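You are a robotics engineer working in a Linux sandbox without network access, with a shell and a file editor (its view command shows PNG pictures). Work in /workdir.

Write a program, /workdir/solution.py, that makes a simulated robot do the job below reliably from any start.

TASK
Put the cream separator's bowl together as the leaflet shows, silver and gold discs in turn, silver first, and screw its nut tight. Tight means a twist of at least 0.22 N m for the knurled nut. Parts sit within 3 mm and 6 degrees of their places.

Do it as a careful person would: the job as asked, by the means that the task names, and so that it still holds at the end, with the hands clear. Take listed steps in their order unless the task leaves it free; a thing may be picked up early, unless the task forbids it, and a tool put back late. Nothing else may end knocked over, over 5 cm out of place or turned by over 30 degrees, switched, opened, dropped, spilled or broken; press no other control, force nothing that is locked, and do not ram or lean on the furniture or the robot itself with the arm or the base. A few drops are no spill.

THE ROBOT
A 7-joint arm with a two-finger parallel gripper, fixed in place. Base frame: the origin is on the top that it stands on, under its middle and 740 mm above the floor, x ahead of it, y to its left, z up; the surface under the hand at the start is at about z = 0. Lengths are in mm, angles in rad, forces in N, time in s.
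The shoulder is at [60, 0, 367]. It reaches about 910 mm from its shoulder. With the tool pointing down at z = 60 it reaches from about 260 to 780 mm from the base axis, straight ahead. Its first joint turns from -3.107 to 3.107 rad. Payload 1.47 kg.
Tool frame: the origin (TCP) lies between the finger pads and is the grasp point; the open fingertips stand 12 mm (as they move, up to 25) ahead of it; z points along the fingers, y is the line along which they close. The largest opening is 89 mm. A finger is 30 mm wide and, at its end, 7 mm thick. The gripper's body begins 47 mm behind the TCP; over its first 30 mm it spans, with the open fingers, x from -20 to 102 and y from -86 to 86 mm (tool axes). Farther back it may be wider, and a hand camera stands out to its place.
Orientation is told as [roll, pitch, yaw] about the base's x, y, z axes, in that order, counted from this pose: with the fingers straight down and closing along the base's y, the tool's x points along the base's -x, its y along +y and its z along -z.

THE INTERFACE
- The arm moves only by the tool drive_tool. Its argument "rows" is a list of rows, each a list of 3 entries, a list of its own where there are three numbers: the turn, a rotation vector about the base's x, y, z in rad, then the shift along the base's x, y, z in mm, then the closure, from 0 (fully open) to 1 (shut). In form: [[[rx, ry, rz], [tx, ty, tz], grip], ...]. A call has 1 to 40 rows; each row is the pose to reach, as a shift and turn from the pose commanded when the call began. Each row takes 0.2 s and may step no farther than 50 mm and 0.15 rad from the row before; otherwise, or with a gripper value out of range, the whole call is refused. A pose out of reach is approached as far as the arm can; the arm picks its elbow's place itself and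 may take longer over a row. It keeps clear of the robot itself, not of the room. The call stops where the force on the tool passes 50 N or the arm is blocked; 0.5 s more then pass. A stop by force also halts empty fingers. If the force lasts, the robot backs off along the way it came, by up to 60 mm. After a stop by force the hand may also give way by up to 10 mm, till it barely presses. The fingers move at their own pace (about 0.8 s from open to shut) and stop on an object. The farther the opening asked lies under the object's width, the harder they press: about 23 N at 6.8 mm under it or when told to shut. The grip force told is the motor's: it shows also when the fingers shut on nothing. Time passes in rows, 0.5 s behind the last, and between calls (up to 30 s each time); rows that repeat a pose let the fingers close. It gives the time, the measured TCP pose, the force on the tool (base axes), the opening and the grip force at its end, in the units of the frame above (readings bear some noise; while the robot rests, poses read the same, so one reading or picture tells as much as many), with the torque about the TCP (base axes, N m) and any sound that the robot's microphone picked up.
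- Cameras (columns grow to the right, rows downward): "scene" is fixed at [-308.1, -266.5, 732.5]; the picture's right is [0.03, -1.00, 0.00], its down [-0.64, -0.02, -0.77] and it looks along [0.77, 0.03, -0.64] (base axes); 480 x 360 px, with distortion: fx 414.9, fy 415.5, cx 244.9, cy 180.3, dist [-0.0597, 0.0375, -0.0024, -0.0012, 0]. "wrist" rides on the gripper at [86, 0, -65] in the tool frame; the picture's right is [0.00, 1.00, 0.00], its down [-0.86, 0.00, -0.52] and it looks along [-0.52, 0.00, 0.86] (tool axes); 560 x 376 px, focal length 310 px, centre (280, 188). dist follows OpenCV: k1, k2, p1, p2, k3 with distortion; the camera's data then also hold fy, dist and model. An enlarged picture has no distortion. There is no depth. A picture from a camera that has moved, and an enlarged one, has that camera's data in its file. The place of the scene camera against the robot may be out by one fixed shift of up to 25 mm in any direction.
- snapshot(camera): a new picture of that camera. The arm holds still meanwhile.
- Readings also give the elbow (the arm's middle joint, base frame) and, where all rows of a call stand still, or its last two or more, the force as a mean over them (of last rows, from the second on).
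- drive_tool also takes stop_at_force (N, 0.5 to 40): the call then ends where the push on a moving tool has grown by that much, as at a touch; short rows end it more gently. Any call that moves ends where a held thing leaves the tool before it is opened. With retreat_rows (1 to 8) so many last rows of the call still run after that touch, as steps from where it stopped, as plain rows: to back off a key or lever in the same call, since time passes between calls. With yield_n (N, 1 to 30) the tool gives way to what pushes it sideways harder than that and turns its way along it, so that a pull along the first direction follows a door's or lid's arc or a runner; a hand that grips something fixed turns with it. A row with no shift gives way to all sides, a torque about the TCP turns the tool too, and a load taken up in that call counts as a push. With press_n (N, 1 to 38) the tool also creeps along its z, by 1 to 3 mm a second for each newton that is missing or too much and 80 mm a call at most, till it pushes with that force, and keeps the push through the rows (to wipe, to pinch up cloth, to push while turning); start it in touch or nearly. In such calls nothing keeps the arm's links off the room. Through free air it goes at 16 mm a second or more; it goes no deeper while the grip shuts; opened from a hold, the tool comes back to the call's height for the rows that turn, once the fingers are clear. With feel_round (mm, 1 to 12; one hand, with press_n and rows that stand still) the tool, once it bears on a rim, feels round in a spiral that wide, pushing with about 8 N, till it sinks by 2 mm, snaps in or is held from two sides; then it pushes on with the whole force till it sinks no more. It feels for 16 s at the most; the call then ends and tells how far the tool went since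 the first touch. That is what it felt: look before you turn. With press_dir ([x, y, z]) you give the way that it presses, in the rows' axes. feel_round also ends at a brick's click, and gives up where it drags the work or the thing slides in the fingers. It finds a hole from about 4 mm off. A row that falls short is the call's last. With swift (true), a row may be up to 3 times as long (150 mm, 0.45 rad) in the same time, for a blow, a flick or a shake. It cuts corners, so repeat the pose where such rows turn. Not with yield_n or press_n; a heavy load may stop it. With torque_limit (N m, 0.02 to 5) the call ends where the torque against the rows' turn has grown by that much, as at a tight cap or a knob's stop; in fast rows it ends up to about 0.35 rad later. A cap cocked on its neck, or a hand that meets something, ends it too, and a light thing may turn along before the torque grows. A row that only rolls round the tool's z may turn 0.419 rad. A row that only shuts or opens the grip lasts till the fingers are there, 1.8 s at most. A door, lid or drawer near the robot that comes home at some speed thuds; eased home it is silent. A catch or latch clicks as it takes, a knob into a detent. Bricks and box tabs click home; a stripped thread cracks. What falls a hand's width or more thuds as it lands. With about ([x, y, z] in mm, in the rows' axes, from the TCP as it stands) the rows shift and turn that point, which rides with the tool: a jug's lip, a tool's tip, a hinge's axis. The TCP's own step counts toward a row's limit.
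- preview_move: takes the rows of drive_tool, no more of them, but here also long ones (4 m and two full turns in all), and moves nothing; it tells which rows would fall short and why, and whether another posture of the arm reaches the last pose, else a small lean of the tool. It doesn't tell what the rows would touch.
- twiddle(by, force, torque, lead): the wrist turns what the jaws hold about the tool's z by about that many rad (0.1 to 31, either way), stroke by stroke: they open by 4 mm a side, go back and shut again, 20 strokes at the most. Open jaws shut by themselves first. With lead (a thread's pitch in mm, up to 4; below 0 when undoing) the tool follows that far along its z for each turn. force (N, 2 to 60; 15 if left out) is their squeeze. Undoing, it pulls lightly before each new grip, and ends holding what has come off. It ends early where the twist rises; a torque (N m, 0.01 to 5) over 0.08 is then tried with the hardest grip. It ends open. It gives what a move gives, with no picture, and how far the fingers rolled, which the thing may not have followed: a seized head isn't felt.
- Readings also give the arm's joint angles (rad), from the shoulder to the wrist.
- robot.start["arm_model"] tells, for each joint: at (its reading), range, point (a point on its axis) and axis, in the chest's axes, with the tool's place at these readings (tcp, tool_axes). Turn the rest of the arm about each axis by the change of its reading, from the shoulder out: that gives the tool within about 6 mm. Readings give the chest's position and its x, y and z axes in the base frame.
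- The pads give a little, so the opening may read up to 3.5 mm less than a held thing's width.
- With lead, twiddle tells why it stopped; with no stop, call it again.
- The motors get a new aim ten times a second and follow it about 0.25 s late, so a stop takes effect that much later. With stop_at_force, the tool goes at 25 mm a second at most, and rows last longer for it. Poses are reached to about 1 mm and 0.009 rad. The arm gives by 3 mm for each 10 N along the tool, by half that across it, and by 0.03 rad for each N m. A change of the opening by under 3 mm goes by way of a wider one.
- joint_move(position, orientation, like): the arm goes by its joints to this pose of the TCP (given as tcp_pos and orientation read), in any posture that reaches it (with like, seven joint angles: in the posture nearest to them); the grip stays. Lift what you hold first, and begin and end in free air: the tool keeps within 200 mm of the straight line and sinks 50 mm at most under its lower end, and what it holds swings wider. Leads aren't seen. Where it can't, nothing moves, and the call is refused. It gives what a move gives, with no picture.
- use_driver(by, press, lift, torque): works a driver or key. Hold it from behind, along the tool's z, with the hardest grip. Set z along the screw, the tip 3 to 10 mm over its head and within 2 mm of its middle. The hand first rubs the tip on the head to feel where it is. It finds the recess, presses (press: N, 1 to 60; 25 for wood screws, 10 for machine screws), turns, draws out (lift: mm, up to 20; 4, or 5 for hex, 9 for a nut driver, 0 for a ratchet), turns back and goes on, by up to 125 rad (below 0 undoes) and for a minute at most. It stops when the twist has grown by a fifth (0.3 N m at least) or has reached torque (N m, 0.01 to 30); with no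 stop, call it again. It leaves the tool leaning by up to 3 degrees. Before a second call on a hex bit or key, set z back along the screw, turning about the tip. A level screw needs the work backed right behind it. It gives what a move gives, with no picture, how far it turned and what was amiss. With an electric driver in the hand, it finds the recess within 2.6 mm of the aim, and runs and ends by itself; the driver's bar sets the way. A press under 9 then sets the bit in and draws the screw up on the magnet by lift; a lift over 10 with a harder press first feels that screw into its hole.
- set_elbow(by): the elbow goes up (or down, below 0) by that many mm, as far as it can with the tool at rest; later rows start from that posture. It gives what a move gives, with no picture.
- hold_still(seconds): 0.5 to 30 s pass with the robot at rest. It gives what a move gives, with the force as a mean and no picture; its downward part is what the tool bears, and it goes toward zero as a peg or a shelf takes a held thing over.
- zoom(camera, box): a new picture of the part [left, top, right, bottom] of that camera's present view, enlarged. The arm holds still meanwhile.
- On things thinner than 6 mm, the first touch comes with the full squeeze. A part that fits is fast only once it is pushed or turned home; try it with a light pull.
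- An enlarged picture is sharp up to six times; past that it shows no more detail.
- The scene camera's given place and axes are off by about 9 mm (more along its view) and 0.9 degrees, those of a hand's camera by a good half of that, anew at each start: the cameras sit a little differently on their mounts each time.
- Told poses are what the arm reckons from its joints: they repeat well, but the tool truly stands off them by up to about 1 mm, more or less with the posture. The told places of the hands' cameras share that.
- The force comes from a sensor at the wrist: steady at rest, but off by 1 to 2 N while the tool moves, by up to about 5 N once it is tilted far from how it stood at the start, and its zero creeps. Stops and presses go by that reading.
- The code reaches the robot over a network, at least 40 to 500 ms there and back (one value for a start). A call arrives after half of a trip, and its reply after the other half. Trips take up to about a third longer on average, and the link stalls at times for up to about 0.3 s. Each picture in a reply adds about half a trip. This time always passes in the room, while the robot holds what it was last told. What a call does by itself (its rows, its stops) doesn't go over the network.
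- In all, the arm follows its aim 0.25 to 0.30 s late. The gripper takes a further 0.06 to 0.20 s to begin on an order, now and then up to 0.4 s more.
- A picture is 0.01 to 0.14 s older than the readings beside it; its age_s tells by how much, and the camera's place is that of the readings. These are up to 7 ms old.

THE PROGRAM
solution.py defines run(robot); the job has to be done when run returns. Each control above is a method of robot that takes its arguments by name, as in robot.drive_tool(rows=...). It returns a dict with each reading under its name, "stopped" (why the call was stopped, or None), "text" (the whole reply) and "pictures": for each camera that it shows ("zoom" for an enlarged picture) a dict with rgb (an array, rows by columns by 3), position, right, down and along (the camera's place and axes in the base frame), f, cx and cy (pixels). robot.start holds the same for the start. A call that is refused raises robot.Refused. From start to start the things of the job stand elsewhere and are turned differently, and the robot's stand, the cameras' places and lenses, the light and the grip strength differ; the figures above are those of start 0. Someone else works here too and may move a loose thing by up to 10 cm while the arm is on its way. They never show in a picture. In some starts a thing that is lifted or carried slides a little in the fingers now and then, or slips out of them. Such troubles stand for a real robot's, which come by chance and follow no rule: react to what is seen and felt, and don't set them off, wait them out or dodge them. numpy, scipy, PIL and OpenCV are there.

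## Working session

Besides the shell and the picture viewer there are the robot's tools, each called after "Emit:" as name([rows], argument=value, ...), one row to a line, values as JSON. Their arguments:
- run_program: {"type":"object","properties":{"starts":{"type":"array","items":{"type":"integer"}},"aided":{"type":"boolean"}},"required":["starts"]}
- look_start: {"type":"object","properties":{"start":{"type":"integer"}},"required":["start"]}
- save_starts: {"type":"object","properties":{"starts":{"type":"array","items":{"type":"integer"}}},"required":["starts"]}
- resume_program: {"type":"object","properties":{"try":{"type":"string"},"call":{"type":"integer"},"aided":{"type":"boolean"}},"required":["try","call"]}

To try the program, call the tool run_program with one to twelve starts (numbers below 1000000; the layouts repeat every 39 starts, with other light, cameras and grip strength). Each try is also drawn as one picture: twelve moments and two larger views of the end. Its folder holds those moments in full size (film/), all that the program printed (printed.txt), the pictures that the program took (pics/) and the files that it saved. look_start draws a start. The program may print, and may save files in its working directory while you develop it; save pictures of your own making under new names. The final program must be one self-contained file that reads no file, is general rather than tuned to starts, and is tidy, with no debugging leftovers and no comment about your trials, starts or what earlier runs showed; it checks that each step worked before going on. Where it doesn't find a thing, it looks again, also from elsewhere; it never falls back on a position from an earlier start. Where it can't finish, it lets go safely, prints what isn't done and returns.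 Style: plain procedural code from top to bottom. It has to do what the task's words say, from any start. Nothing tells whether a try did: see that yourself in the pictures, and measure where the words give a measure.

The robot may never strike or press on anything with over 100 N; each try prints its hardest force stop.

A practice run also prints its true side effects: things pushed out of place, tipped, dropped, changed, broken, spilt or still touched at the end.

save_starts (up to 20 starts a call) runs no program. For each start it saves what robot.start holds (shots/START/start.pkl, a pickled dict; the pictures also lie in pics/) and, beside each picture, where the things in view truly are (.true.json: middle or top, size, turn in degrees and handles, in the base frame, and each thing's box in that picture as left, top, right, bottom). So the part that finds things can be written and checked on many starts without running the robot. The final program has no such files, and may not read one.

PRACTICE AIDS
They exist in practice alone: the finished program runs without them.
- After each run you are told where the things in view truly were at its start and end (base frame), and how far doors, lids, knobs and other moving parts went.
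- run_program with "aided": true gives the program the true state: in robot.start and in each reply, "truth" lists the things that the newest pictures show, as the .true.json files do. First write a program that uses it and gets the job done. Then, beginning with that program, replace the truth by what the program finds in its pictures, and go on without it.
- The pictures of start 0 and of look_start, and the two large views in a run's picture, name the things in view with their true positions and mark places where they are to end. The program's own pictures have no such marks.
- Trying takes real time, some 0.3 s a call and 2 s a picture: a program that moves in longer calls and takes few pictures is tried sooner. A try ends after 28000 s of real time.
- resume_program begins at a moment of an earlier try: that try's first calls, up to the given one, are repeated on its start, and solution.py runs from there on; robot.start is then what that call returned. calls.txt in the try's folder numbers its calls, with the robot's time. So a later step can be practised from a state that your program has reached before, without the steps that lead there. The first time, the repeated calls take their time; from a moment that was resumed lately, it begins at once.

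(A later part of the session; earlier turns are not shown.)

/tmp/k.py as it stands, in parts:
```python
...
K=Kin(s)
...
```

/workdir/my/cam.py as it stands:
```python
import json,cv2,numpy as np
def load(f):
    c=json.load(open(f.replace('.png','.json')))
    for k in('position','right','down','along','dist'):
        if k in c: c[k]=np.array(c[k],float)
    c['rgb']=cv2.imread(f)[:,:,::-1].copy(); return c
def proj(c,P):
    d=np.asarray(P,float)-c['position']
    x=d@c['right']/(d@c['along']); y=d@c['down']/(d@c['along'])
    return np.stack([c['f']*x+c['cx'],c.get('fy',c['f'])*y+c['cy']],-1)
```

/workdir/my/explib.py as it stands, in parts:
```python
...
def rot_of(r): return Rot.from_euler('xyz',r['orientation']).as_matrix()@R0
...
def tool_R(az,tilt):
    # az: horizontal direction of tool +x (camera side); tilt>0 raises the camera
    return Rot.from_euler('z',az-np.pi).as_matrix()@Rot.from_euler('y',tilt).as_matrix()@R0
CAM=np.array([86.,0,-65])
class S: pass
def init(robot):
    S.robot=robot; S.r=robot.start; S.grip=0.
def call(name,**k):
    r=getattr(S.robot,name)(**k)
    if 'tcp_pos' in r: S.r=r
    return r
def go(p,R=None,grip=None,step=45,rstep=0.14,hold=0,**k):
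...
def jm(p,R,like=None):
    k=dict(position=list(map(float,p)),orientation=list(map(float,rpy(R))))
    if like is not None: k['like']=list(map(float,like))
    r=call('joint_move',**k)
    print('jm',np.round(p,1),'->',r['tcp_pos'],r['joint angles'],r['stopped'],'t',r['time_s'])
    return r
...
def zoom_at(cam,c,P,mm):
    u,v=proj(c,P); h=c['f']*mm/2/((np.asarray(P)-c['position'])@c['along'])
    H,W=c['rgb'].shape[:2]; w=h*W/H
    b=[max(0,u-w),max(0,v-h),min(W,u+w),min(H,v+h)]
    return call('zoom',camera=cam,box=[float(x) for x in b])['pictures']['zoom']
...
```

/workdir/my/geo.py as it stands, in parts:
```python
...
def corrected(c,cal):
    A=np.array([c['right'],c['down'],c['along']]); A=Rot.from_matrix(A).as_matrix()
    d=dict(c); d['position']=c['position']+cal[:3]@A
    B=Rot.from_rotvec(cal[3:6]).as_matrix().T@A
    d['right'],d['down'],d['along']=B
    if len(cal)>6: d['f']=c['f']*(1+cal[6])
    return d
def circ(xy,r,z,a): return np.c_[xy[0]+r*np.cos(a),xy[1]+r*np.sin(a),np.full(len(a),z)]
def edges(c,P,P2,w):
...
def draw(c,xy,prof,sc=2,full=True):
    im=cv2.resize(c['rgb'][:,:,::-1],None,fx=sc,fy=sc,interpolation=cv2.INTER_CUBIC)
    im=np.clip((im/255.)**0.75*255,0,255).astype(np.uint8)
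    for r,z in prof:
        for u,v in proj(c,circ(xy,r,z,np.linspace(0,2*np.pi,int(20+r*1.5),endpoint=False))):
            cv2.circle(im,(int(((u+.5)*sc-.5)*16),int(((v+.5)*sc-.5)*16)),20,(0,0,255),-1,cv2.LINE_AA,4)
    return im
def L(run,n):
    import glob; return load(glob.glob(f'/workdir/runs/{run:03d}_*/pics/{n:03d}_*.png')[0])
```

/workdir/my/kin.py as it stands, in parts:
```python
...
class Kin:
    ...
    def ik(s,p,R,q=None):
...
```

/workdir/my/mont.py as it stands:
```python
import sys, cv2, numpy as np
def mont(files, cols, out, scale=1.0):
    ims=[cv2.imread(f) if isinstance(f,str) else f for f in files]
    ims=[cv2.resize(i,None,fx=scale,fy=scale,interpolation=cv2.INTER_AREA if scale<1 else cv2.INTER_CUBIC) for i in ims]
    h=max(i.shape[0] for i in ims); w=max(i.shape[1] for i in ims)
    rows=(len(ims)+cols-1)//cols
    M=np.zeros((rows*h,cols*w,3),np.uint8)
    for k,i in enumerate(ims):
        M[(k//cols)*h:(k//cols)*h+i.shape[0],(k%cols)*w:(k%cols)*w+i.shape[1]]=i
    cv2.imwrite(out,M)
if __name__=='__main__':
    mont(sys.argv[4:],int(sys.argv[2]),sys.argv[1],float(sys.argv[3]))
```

View /workdir/my/m1.png

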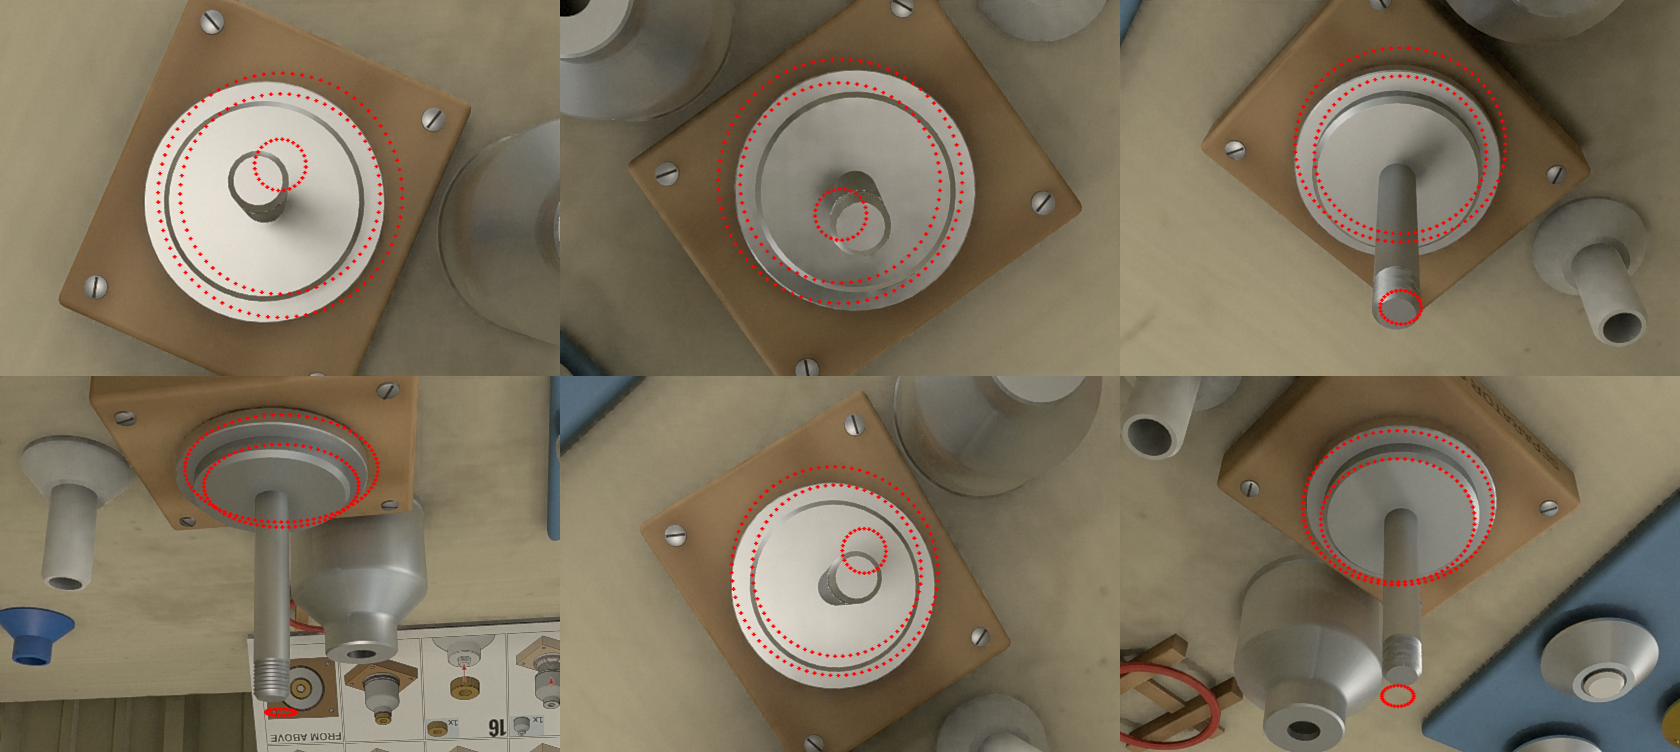

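```bash
cd /workdir/my && cat > a.py <<'EOF'
from geo import *
np.set_printoptions(precision=3,suppress=True,linewidth=200)
V=[L(5,3),L(5,7),L(5,10),L(5,14),L(4,3),L(4,24)]
top=[(258,181),(300,226),(277,310),(272,323),(297,202),(282,299)]
ex=[(2,(341,-3,62),(502,328)),(3,(341,-3,62),(64,207)),(3,(486,39,81),(361,278)),(5,(486,39,81),(181,355)),(5,(341,-3,62),(30,61))]
def res(x):
    r=[proj(corrected(c,x[:6]),x[6:9])-t for c,t in zip(V,top)]
    r+=[proj(corrected(V[i],x[:6]),P)-t for i,P,t in ex]
    return np.r_[np.concatenate(r),x[:3]/5,x[3:6]/0.01]
x=least_squares(res,np.r_[np.zeros(6),398,84,125]); print(x.x,x.fun)
x=np.r_[x.x[:8],39.5,29,31.7,36,5.5,x.x[8]]
a=np.linspace(0,2*np.pi,90,endpoint=False)
for w in (8,5,3,2,2):
    E=[]
    for i,c in enumerate(V):
        cc=corrected(c,x[:6])
        for j in range(3):
            r,z=x[8+2*j:10+2*j]
            m,n,ok=edges(cc,circ(x[6:8],r,z,a),circ(x[6:8],r,z,a+.01),w if j==0 else min(w,3)); E.append((i,j,a[ok],m[ok],n[ok]))
    def res(x):
        C=[corrected(c,x[:6]) for c in V]
        return np.r_[np.concatenate([((proj(C[i],circ(x[6:8],*x[8+2*j:10+2*j],aa))-m)*n).sum(1) for i,j,aa,m,n in E]),x[:3]/5,x[3:6]/0.01]
    s=least_squares(res,x,loss='soft_l1',f_scale=0.5); x=s.x; print(x,np.median(abs(s.fun)))
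np.save('cal2.npy',x)
mont([draw(corrected(c,x[:6]),x[6:8],x[8:].reshape(3,2),1) for c in V],3,'m1.png')
EOF
python3 a.py
```

```text
[ -0.541  -5.064  -5.222  -0.016   0.002  -0.006 395.394  85.094 124.593] [ 2.14  -1.395 -0.397 -0.937 -0.453  2.992  0.004 -2.565 -1.122  1.115 -1.585  0.528  0.123 -0.367  2.018 -1.937  1.499  0.735 -0.284  1.357 -1.514  0.504 -0.108 -1.013 -1.044 -1.633  0.182 -0.568]
[  0.005  -3.812  -2.158  -0.01    0.     -0.008 395.069  84.903  39.252  32.045  31.466  36.265   5.421 124.454] 0.8926352700010786
[  0.143  -3.538  -1.469  -0.009  -0.     -0.008 395.04   84.828  39.186  32.116  31.505  36.403   5.42  124.371] 0.8493439400699024
[  0.156  -3.28   -1.12   -0.008  -0.     -0.01  395.015  84.803  39.135  32.013  31.63   36.518   5.416 124.244] 0.7890241253469934
[  0.155  -3.096  -0.47   -0.007  -0.     -0.011 394.982  84.71   39.024  32.117  31.688  36.675   5.384 124.185] 0.4702299715488726
[  0.151  -2.826   0.257  -0.006  -0.     -0.013 394.905  84.621  38.895  32.306  31.726  36.831   5.368 124.122] 0.4034522440879445
```

View /workdir/my/m1.png

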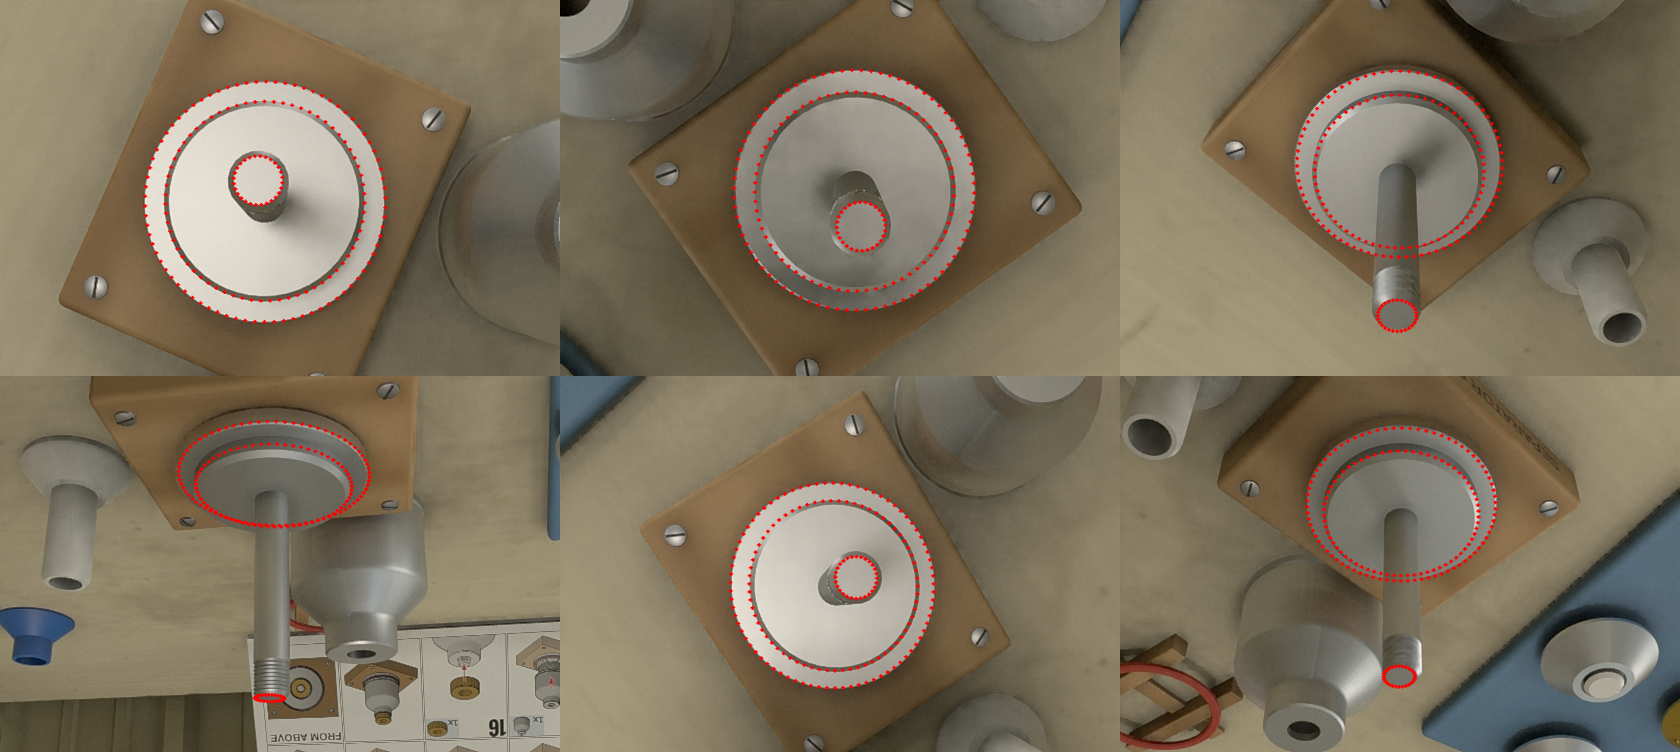

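```bash
cd /workdir/my && cat > a.py <<'EOF'
from geo import *
x=np.load('cal2.npy')
def unwarp(c,xy,rr,zz,s,near=False):
    c=corrected(c,x[:6]); d=np.r_[c['position'][:2]-xy,0]; D=np.linalg.norm(d); d/=D; e=np.array([-d[1],d[0],0])
    r,z=np.meshgrid(np.arange(-rr,rr,1/s),np.arange(zz[1],zz[0],-1/s))
    ca=np.abs(r)/D
    P=np.r_[xy,0]+r[...,None]*np.sqrt(1-ca**2)[...,None]*e+(np.abs(r)*ca)[...,None]*d+z[...,None]*[0,0,1]
    uv=proj(c,P).astype(np.float32)
    im=cv2.remap(c['rgb'][:,:,::-1],uv[...,0],uv[...,1],cv2.INTER_CUBIC)
    im=np.clip((im/255.)**0.7*255,0,255).astype(np.uint8)
    o=im.copy()
    for k in range(-rr,rr+1):
        if k%5==0:
            cv2.line(o,(int((k+rr)*s),0),(int((k+rr)*s),9999),(0,255,255),1); cv2.putText(o,str(k),(int((k+rr)*s),12),0,.4,(0,0,255),1)
    for k in range(zz[0],zz[1]+1):
        if k%5==0:
            cv2.line(o,(0,int((zz[1]-k)*s)),(9999,int((zz[1]-k)*s)),(0,255,255),1); cv2.putText(o,str(k),(0,int((zz[1]-k)*s)),0,.4,(0,0,255),1)
    return cv2.addWeighted(im,.5,o,.5,0)
B=x[6:8]
mont([unwarp(L(5,18),B,45,(5,65),10),unwarp(L(5,17),B,15,(100,130),20),unwarp(L(5,15),np.array([486,39.]),42,(-10,90),7),unwarp(L(5,16),np.array([341,-3.]),30,(-10,70),9),
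 unwarp(L(5,23),np.array([455,272.]),35,(5,55),13),unwarp(L(4,34),np.array([392,-235.]),35,(-15,45),11)],2,'m1.png')
EOF
python3 a.py
```

```text
(no output)
```

View /workdir/my/m1.png

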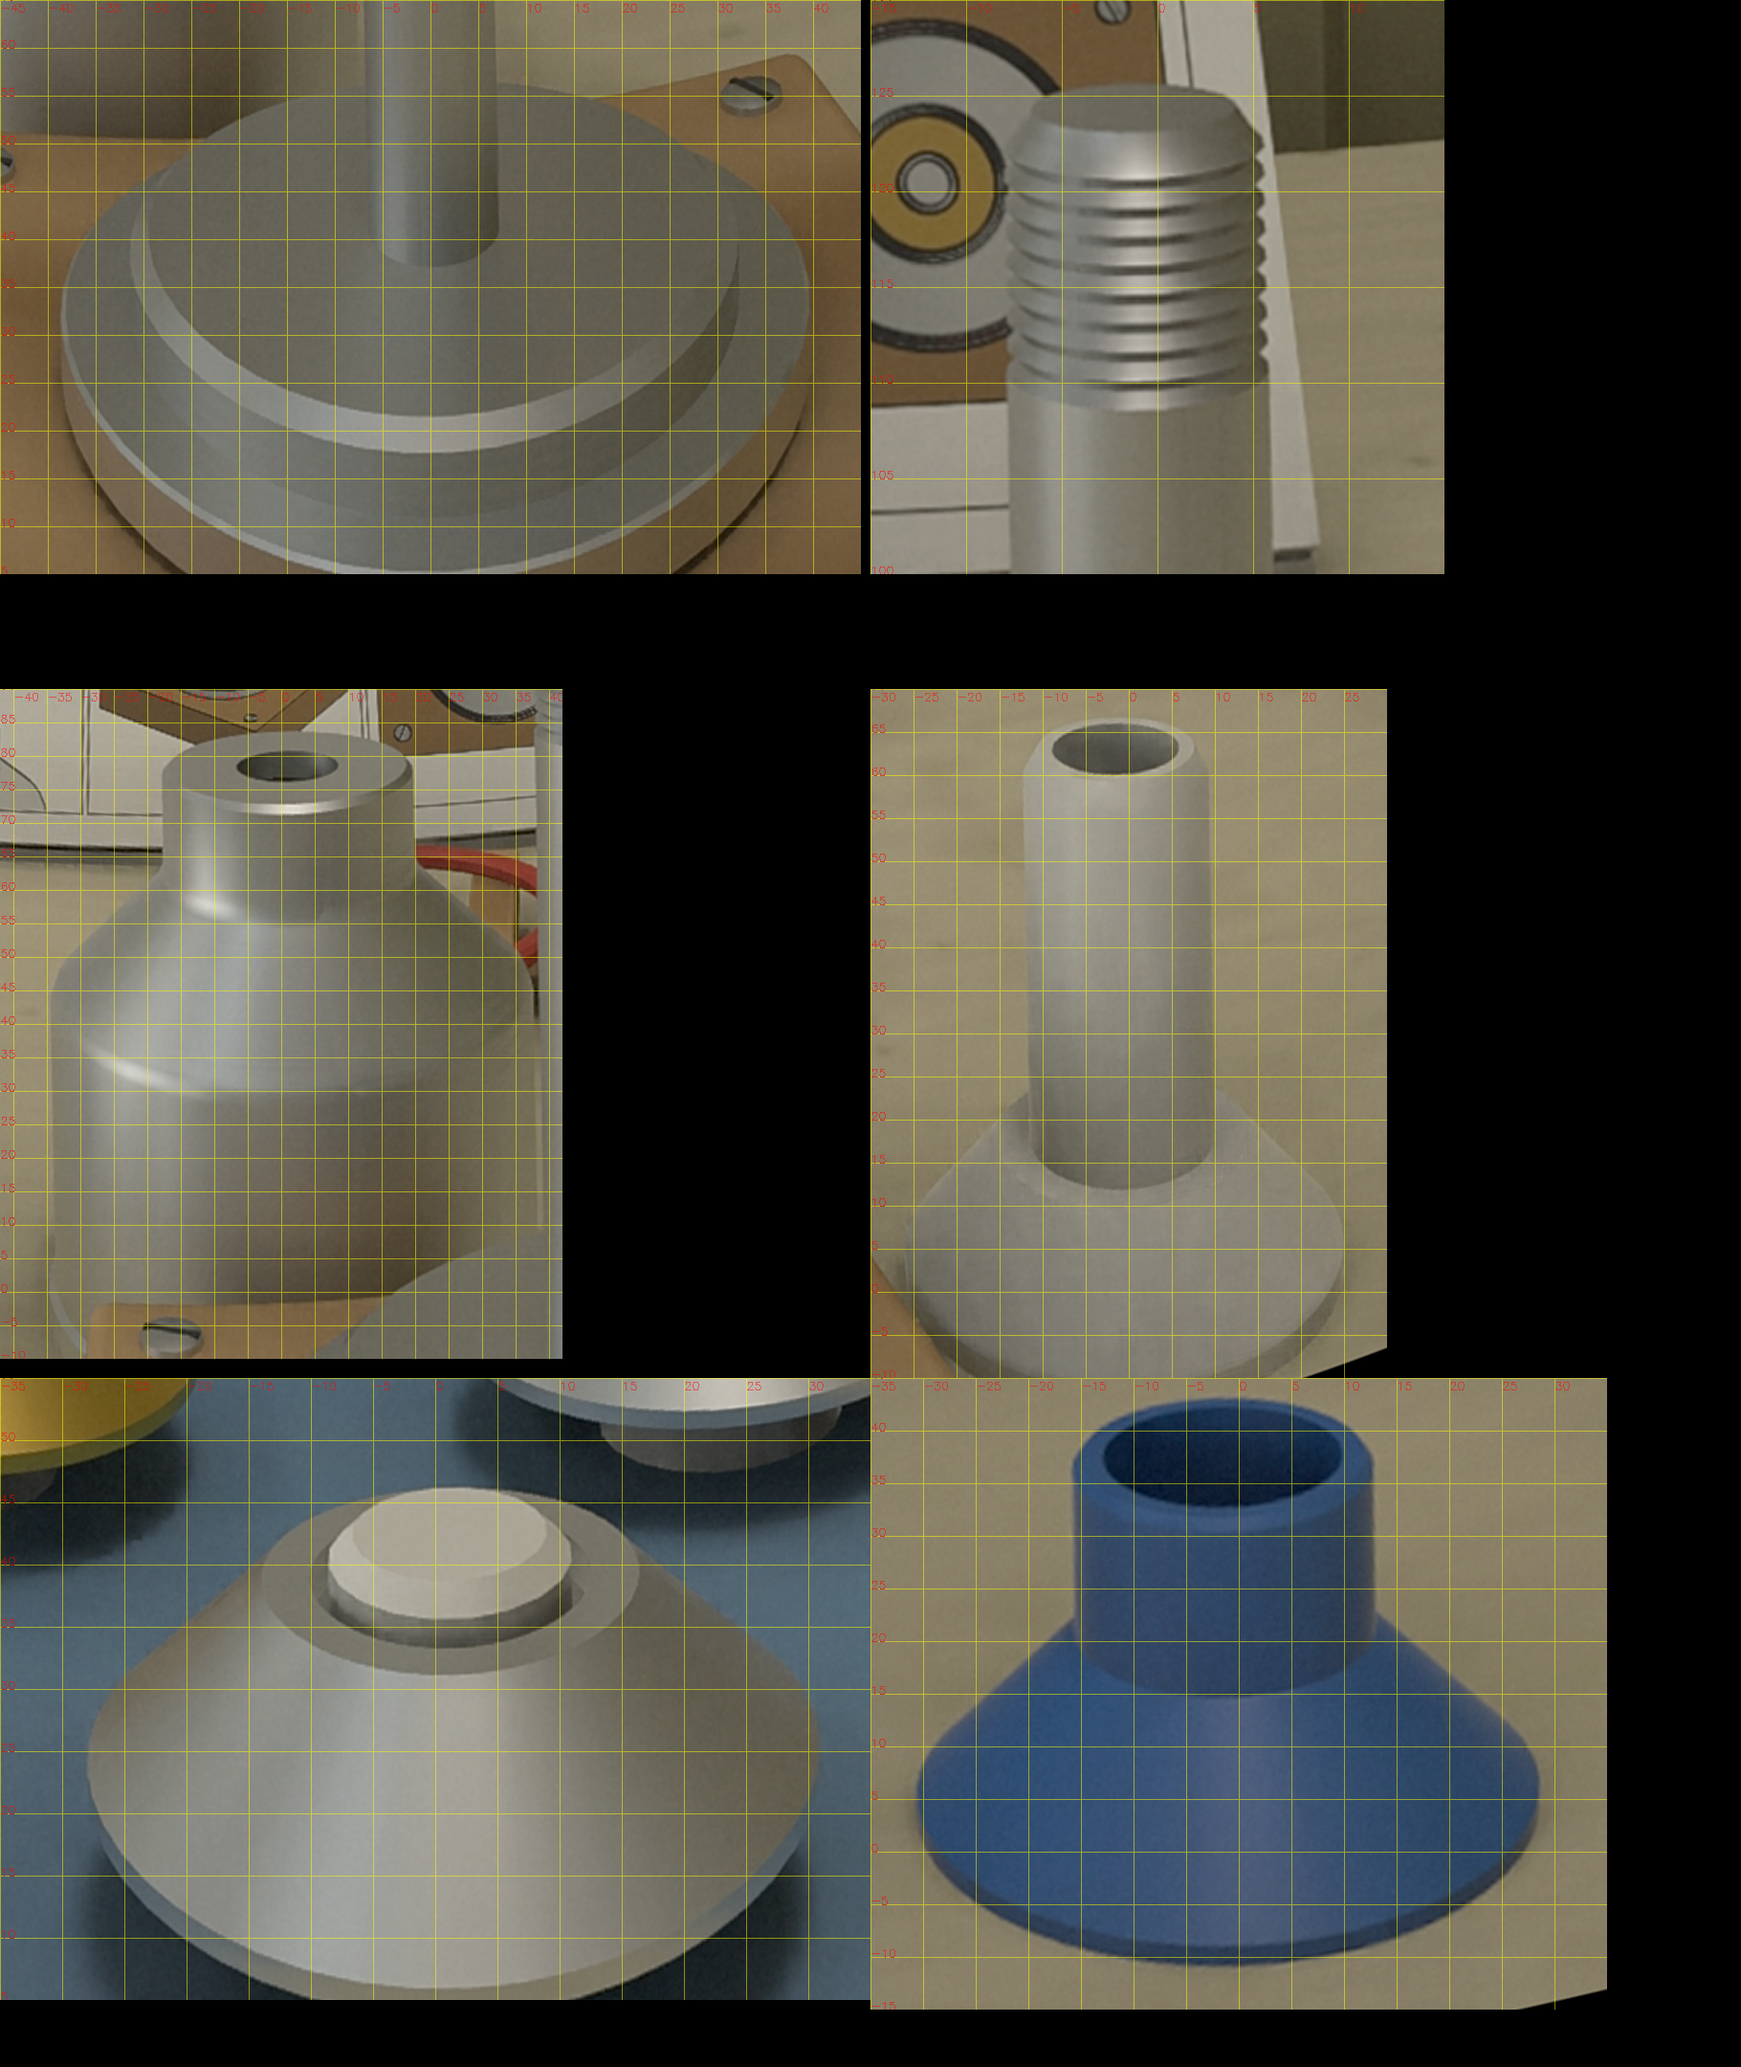

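```bash
cd /workdir && cat > my/exp2.py <<'EOF'
def tip(w): return float(np.interp(w,[0,8,20,34,45,60,75,89],[23.6,24.2,24.4,23.8,22.8,20.4,16.6,11.5]))
def G(w): return float(np.clip(1-w/89,0,1))
def jk(p,R):
    q,e=S.K.ik(np.array(p,float),R); print('ik',np.round(q,2),round(e,1))
    jm(p,R,q)
def truth(r=None):
    r=r or call('snapshot',camera='scene')
    return r['truth']
def show(name,near):
    T=[t for t in truth() if t['name']==name]
    if T:
        t=min(T,key=lambda t:np.hypot(*(np.array(t['centre'][:2])-near[:2]))); print('  TRUE',t['name'],t['centre'],t['size'],t['tilt'],t['foot_top_z'])
def look(P,mm):
    p=np.array(S.r['tcp_pos']); R=rot_of(S.r)
    c=dict(position=p+R@CAM,right=R[:,1],down=R@[-.8564,0,-.5164],along=R@[-.5164,0,.8564],f=310,cx=280,cy=188,rgb=np.zeros((376,560)))
    return zoom_at('wrist',c,P,mm)
def at(P,R,g): return np.array(P,float)-R@np.array(g,float)
def settle(p,R=None):
    go(p,R,hold=2)
B=np.array([395.0,84.7,0])
UP=np.array([0,0,1.])
EOF
cat my/explib.py my/kin.py my/exp2.py > solution.py && cat >> solution.py <<'EOF'
def run(robot):
    init(robot); S.K=Kin(robot.start)
    t=0.66
    R=tool_R(-1.7,t); C=np.array([551,-58,14.])
    g=[-8,35.3,tip(4)-6]
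    jk(at(C+UP*100,R,g),R); go(at(C+UP*100,R,g),R,grip=G(24),hold=3)
    look(C,110)
    settle(at(C+UP*20,R,g),R)
    go(at(C,R,g),R,step=4,hold=1,stop_at_force=5); look(C,100)
    go(at(C,R,g),R,grip=1,hold=3); look(C,100)
    go(at(C+UP*140,R,g),R,step=25); look(C+UP*140,100); show('sealing ring',C)
    R=tool_R(-1.2,t)
    settle(at(B+UP*154,R,g),R); look(B+UP*154,100); show('sealing ring',B)
    settle(at(B+UP*60,R,g),R); look(B+UP*60,100)
    go(at(B+UP*40,R,g),R,step=2,stop_at_force=3); look(B+UP*40,100); show('sealing ring',B)
    go(S.r['tcp_pos'],grip=G(14),hold=3); look(B+UP*40,100); show('sealing ring',B)
    go(np.array(S.r['tcp_pos'])+UP*110); look(B+UP*40,100); show('sealing ring',B)
    print(S.r['text'])
EOF
```

```text
(no output)
```

Emit:
run_program(starts=[2], aided=true)

```text
start 2: the program ran to its end; ended at 29 s after 25 calls; force stops 0; side effects: none; picture: runs/006_start2/film.png
truly, at the start (base frame, mm): silver disc middle [601.0, 336.0, 32.0], turned -124.0 degrees; gold disc middle [556.0, 421.0, 32.0], turned -124.0 degrees; silver disc middle [505.0, 346.0, 32.0], turned -124.0 degrees; gold disc middle [696.0, 326.0, 32.0], turned -124.0 degrees; silver disc middle [595.0, 177.0, 32.0], turned -124.0 degrees; gold disc middle [651.0, 410.0, 32.0], turned -124.0 degrees; silver disc middle [455.0, 272.0, 32.0], turned -124.0 degrees; gold disc middle [550.0, 261.0, 32.0], turned -124.0 degrees; silver disc middle [500.0, 187.0, 32.0], turned -124.0 degrees; gold disc middle [646.0, 251.0, 32.0], turned -124.0 degrees; sealing ring middle [551.0, -58.0, 14.0], turned -144.0 degrees; distributor middle [341.0, -3.0, 31.0], turned 10.0 degrees; necked disc middle [392.0, -235.0, 17.0], turned 80.0 degrees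; bowl hood middle [486.0, 39.0, 41.0], turned -149.0 degrees; knurled nut middle [683.0, 89.0, 7.0], turned -144.0 degrees; ring rest middle [551.0, -58.0, 6.0], turned -144.0 degrees
truly, at the end (base frame, mm): silver disc middle [601.0, 336.0, 32.0], turned -124.0 degrees; gold disc middle [556.0, 421.0, 32.0], turned -124.0 degrees; silver disc middle [505.0, 346.0, 32.0], turned -124.0 degrees; gold disc middle [696.0, 326.0, 32.0], turned -124.0 degrees; silver disc middle [595.0, 177.0, 32.0], turned -124.0 degrees; gold disc middle [651.0, 410.0, 32.0], turned -124.0 degrees; silver disc middle [455.0, 272.0, 32.0], turned -124.0 degrees; gold disc middle [550.0, 261.0, 32.0], turned -124.0 degrees; silver disc middle [500.0, 187.0, 32.0], turned -124.0 degrees; gold disc middle [646.0, 251.0, 32.0], turned -124.0 degrees; sealing ring middle [395.0, 88.0, 39.0], turned -125.0 degrees; distributor middle [341.0, -3.0, 31.0], turned 10.0 degrees; necked disc middle [392.0, -235.0, 17.0], turned 80.0 degrees; bowl hood middle [486.0, 39.0, 41.0], turned -149.0 degrees; knurled nut middle [683.0, 89.0, 7.0], turned -144.0 degrees; ring rest middle [556.0, -59.0, 6.0], turned -144.0 degrees
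ik [ 0.16  0.62 -0.05  1.84 -0.74  1.02  2.32] 0.0
jm [586.6 -57.9 133. ] -> [586.6, -57.8, 132.9] [0.188, 0.618, -0.08, 1.841, -0.724, 1.004, 2.314] None t 6.2
go [586.6 -57.9 133. ] -> [586.3, -58.3, 133.2] F [0.2, 0.2, -0.1] M [-0.01, 0.01, -0.04] w 23.6 0.1 None t 7.8
go [586.6 -57.9  53. ] -> [587.2, -57.5, 52.8] F [0.2, 0.2, 0.1] M [0.01, 0.0, -0.02] w 23.6 0.0 None t 9.7
go [586.6 -57.9  33. ] -> [587.9, -57.3, 38.7] F [-0.2, 0.6, 1.9] M [-0.03, 0.06, -0.03] w 23.6 0.1 stopped in row 6: the force on the tool changed by as much as was asked; the commanded pose now lies on the row's line, as far along as the tool got t 11.6
go [586.6 -57.9  33. ] -> [586.3, -57.5, 38.5] F [-4.9, 2.2, 13.2] M [-0.02, 0.26, -0.06] w 4.8 22.3 None t 13.5
go [586.6 -57.9 173. ] -> [586.2, -58.8, 167.3] F [0.4, 0.4, 0.1] M [-0.01, 0.03, -0.04] w 4.8 21.8 None t 15.8
  TRUE sealing ring [552.0, -55.0, 142.0] [77.0, 77.0, 4.0] 0 [140.0, 145.0]
go [426.2 101.8 173. ] -> [426.6, 102.0, 173.8] F [0.2, -0.2, 0.1] M [0.06, -0.01, -0.04] w 4.8 22.2 None t 18.9
  TRUE sealing ring [395.0, 89.0, 148.0] [77.0, 77.0, 4.0] 1 [146.0, 151.0]
go [426.2 101.8  79. ] -> [426.2, 102.2, 78.3] F [0.1, -0.1, 0.2] M [0.04, 0.0, -0.05] w 4.8 22.0 None t 21.3
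go [426.2 101.8  59. ] -> [426.3, 101.4, 68.6] F [-0.2, 0.2, 0.8] M [0.06, -0.01, -0.04] w 4.8 21.9 stopped in row 8: the force on the tool changed by as much as was asked; the commanded pose now lies on the row's line, as far along as the tool got t 23.9
  TRUE sealing ring [395.0, 88.0, 43.0] [77.0, 77.0, 4.0] 0 [41.0, 46.0]
go [426.3 101.4  68.6] -> [426.5, 101.6, 68.8] F [1.0, 0.2, 1.5] M [0.04, 0.0, -0.06] w 13.6 0.2 None t 26.4
  TRUE sealing ring [395.0, 88.0, 39.0] [77.0, 77.0, 4.0] 7 [31.0, 48.0]
go [426.5 101.6 178.8] -> [426.0, 101.1, 179.1] F [0.1, -0.1, 0.0] M [0.03, -0.02, -0.06] w 14.0 0.0 None t 28.6
  TRUE sealing ring [395.0, 88.0, 39.0] [77.0, 77.0, 4.0] 7 [31.0, 48.0]
time_s: 28.6
tcp_pos: [426.0, 101.1, 179.1]
orientation: [-0.002, 0.663, 1.942]
ft_force: [0.1, -0.1, 0.0]
moment: [0.03, -0.02, -0.06]
grip_width: 14.0
grasp_force: 0.0
joint angles: [0.494, 0.103, 0.084, 2.461, -0.853, 0.942, 2.423]
elbow: [129.9, 43.1, 653.0]
joints allow a turn about the tool's z of: [0.524, -5.411]
chest position: [-0.0, -0.2, 367.1]
chest axes: [[1.0, 0.0, 0.0], [0.0, 1.0, 0.0], [0.0, 0.0, 1.0]]
```

```bash
cd /workdir && d=$(ls -d runs/* | tail -1); python3 my/mont.py my/m1.png 3 1 $(ls $d/pics/*zoom.png)
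```

```text
(no output)
```

View /workdir/my/m1.png

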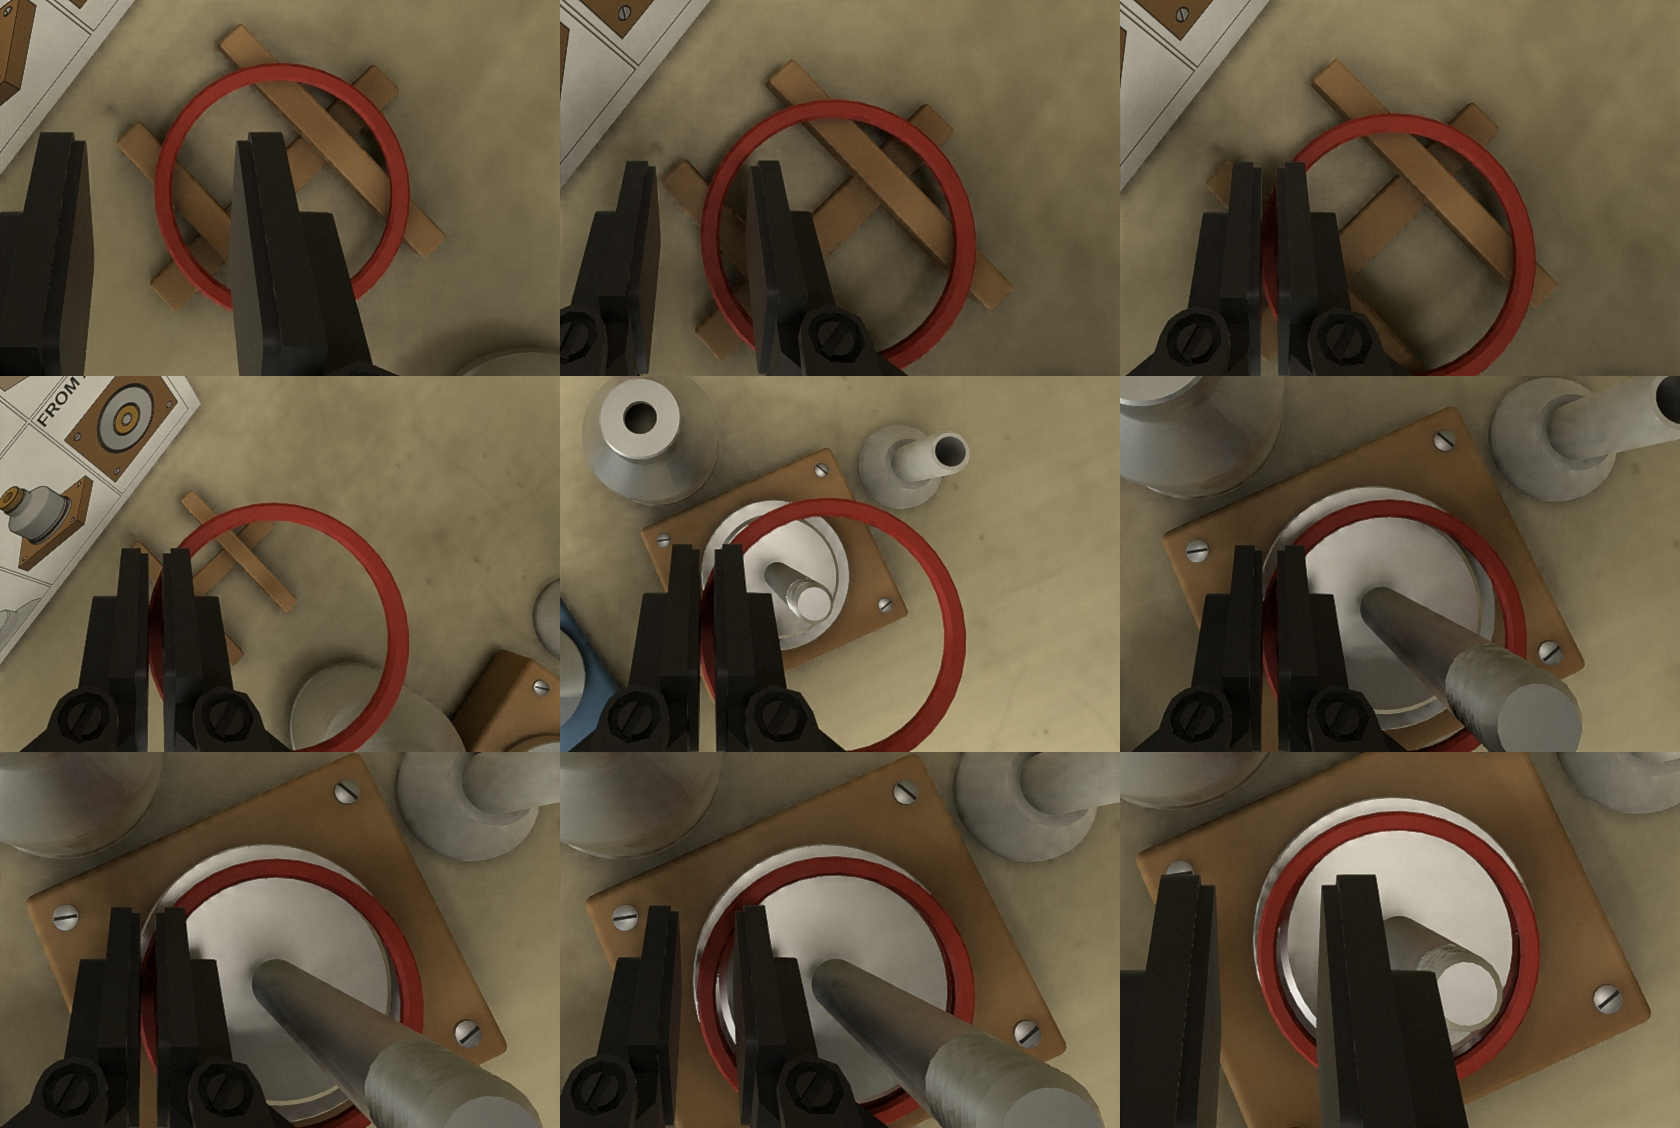

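```bash
cd /workdir && cat >> my/exp2.py <<'EOF'
def go(p,R=None,grip=None,step=45,rstep=0.14,hold=0,**k):
    if getattr(S,'cmd',None) is None: S.cmd=(np.array(S.r['tcp_pos']),rot_of(S.r))
    p0,Rn=S.cmd
    if R is None: R=Rn
    if p is None: p=p0
    if grip is not None: S.grip=grip
    rv=Rot.from_matrix(R@Rn.T).as_rotvec(); d=np.array(p,float)-p0
    n=int(max(1,np.ceil(np.linalg.norm(d)/step),np.ceil(np.linalg.norm(rv)/rstep)))
    assert n+hold<=40,n
    rows=[[list(rv*i/n),list(d*i/n),S.grip] for i in list(range(1,n+1))+[n]*hold]
    r=call('drive_tool',rows=rows,**k)
    S.cmd=(np.array(p,float),R) if not r['stopped'] else (np.array(r['tcp_pos']),R)
    print('go',np.round(p,1),'err',np.round(np.array(r['tcp_pos'])-p,1),np.round(Rot.from_matrix(rot_of(r)@R.T).as_rotvec()*1000),'F',r['ft_force'],'w',r['grip_width'],r['grasp_force'],(r['stopped'] or '')[:30],r.get('sound',''))
    return r
def jk(p,R):
    q,e=S.K.ik(np.array(p,float),R); jm(p,R,q); S.cmd=(np.array(p,float),R)
EOF
cat my/explib.py my/kin.py my/exp2.py > solution.py && cat >> solution.py <<'EOF'
def run(robot):
    init(robot); S.K=Kin(robot.start)
    t=0.66
    def move(name,C,az,g,wopen,zrel,zhover,wrel,t=t,azp=-1.2,off=(0,0,0)):
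        C=np.array(C,float); R=tool_R(az,t)
        go(np.r_[S.r['tcp_pos'][:2],220],grip=G(wopen))
        jk(at(np.r_[C[:2],170],R,g),R)
        settle(at(C+UP*30,R,g),R)
        go(at(C,R,g),R,step=5,hold=1,stop_at_force=5)
        go(None,grip=1,hold=2); look(C,100)
        go(at(np.r_[C[:2],zhover+10],R,g),R,step=25); show(name,C)
        R=tool_R(azp,t); Bo=B+off
        settle(at(Bo+UP*zhover,R,g),R); look(B+UP*zhover,100); show(name,B)
        go(at(Bo+UP*zrel,R,g),R,step=4,stop_at_force=4); show(name,B)
        if wrel is None: return
        go(None,grip=G(wrel),hold=2); show(name,B)
        go(S.cmd[0]+UP*100); look(B+UP*60,100); show(name,B)
    move('sealing ring',[551,-58,14.],np.radians(-144+90),[-8,36,tip(4)-6],22,43,154,14)
    move('distributor',[341,-3,50.],-1.5,[0,0,tip(22)-10],50,91,185,40)
    move('silver disc',[455,272,25.],-0.5,[-6,0,tip(60)-6],75,52,135,72)
    move('gold disc',[550,261,25.],-0.5,[-6,0,tip(60)-6],75,55,135,72)
    move('silver disc',[500,187,25.],-0.5,[-6,0,tip(60)-6],75,58,135,72)
    move('necked disc',[392,-235,26.],-1.7,[-4,0,tip(29)-7],50,78,160,45)
    move('bowl hood',[486,39,73.],-1.2,[-4,0,tip(37)-7],60,108,205,55)
    move('knurled nut',[683,89,7.],1.0,[0,0,tip(32)-5.5],55,120,145,None,t=0,azp=0.2)
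    for i in range(3):
        r=call('twiddle',by=12,lead=1.5,torque=0.35,force=15); print(r['text']); show('knurled nut',B)
EOF
```

```text
(no output)
```

Emit:
run_program(starts=[2], aided=true)

```text
start 2: the program ran to its end; ended at 331 s after 145 calls; force stops 0; side effects: none; picture: runs/007_start2/film.png
truly, at the start (base frame, mm): silver disc middle [601.0, 336.0, 32.0], turned -124.0 degrees; gold disc middle [556.0, 421.0, 32.0], turned -124.0 degrees; silver disc middle [505.0, 346.0, 32.0], turned -124.0 degrees; gold disc middle [696.0, 326.0, 32.0], turned -124.0 degrees; silver disc middle [595.0, 177.0, 32.0], turned -124.0 degrees; gold disc middle [651.0, 410.0, 32.0], turned -124.0 degrees; silver disc middle [455.0, 272.0, 32.0], turned -124.0 degrees; gold disc middle [550.0, 261.0, 32.0], turned -124.0 degrees; silver disc middle [500.0, 187.0, 32.0], turned -124.0 degrees; gold disc middle [646.0, 251.0, 32.0], turned -124.0 degrees; sealing ring middle [551.0, -58.0, 14.0], turned -144.0 degrees; distributor middle [341.0, -3.0, 31.0], turned 10.0 degrees; necked disc middle [392.0, -235.0, 17.0], turned 80.0 degrees; bowl hood middle [486.0, 39.0, 41.0], turned -149.0 degrees; knurled nut middle [683.0, 89.0, 7.0], turned -144.0 degrees; ring rest middle [551.0, -58.0, 6.0], turned -144.0 degrees
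truly, at the end (base frame, mm): silver disc middle [601.0, 336.0, 32.0], turned -124.0 degrees; gold disc middle [556.0, 421.0, 32.0], turned -124.0 degrees; silver disc middle [505.0, 346.0, 32.0], turned -124.0 degrees; gold disc middle [696.0, 326.0, 32.0], turned -124.0 degrees; silver disc middle [595.0, 177.0, 32.0], turned -124.0 degrees; gold disc middle [651.0, 410.0, 32.0], turned -124.0 degrees; gold disc middle [646.0, 251.0, 32.0], turned -124.0 degrees; sealing ring middle [396.0, 85.0, 35.0], turned -161.0 degrees; bowl hood middle [395.0, 85.0, 77.0], turned -148.0 degrees; knurled nut middle [396.0, 85.0, 125.0], turned -179.0 degrees; ring rest middle [552.0, -58.0, 6.0], turned -144.0 degrees; drying board middle [576.0, 299.0, 22.0], turned -124.0 degrees; separator leaflet middle [763.0, -84.0, 133.0], turned -135.0 degrees
0, 0.4] w 55.2 0.0  
jm [683.   89.  188.4] -> [682.8, 88.5, 188.5] [0.117, 0.682, 0.033, 1.478, -0.026, 0.983, -0.845] None t 177.9
go [683.   89.   55.4] err [ 0.  -0.2  0. ] [-2.  1.  2.] F [0.5, -0.1, -0.2] w 55.2 0.0  
go [683.   89.   25.4] err [0.3 0.  0.1] [-2.  1.  2.] F [0.5, -0.1, -0.1] w 55.2 0.0  
go [683.   89.   25.4] err [0.4 0.1 0.3] [-3. -1.  2.] F [0.5, -0.2, -0.1] w 34.0 23.5  
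go [683.   89.  173.4] err [0.2 0.3 0.4] [-3. -1.  2.] F [0.6, 0.0, -0.9] w 34.0 23.9  
  TRUE knurled nut [684.0, 88.0, 155.0] [34.0, 32.0, 14.0] 0 [148.0, 162.0]
go [395.   84.7 163.4] err [ 0.2  0.  -0.1] [-0.  2.  3.] F [0.6, -0.3, -0.9] w 34.0 23.6  
  TRUE knurled nut [395.0, 84.0, 143.0] [34.0, 32.0, 14.0] 0 [136.0, 151.0]
go [395.   84.7 138.4] err [ 0.1  0.3 13.4] [-0.  2.  4.] F [0.4, -0.3, 0.1] w 34.0 23.8 stopped in row 5: the force on 
  TRUE knurled nut [396.0, 85.0, 132.0] [34.0, 32.0, 14.0] 0 [125.0, 139.0]
time_s: 233.6
tcp_pos: [395.0, 85.3, 148.9]
orientation: [0.0, 0.009, 0.763]
ft_force: [0.3, 0.0, -0.5]
mean force: [0.33, -0.06, -0.39]
moment: [0.01, 0.04, 0.01]
grip_width: 51.2
grasp_force: 0.1
joint angles: [0.089, -0.037, 0.162, 2.688, 0.005, 0.497, 2.627]
elbow: [99.9, 12.0, 662.1]
chest position: [-0.0, -0.2, 367.1]
chest axes: [[1.0, 0.0, 0.0], [0.0, 1.0, 0.0], [0.0, 0.0, 1.0]]
fingers rolled: 12.008
strokes: 5
  TRUE knurled nut [396.0, 85.0, 130.0] [34.0, 32.0, 14.0] 0 [123.0, 137.0]
time_s: 284.4
tcp_pos: [395.1, 85.6, 145.3]
orientation: [0.007, -0.003, 1.321]
ft_force: [0.1, -0.1, -0.2]
mean force: [0.22, -0.06, -0.23]
moment: [0.01, 0.02, 0.0]
grip_width: 51.2
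grasp_force: 0.0
joint angles: [0.084, -0.026, 0.166, 2.691, 0.023, 0.48, 2.049]
elbow: [102.9, 12.0, 661.1]
chest position: [-0.0, -0.2, 367.1]
chest axes: [[1.0, 0.0, 0.0], [0.0, 1.0, 0.0], [0.0, 0.0, 1.0]]
fingers rolled: 12.008
strokes: 5
  TRUE knurled nut [396.0, 85.0, 127.0] [34.0, 32.0, 14.0] 0 [120.0, 134.0]
time_s: 330.9
tcp_pos: [394.7, 84.9, 143.6]
orientation: [-0.003, -0.018, -2.522]
ft_force: [0.2, -0.1, -0.7]
mean force: [0.15, 0.06, -0.6]
moment: [0.01, 0.04, 0.01]
grip_width: 51.2
grasp_force: 0.1
joint angles: [0.119, -0.014, 0.131, 2.681, -0.002, 0.494, -0.368]
elbow: [107.0, 11.9, 660.9]
chest position: [-0.0, -0.2, 367.1]
chest axes: [[1.0, 0.0, 0.0], [0.0, 1.0, 0.0], [0.0, 0.0, 1.0]]
fingers rolled: 7.627
strokes: 5
stopped: the twist at the wrist rose to the torque asked for
  TRUE knurled nut [396.0, 85.0, 125.0] [34.0, 32.0, 14.0] 0 [118.0, 132.0]
```

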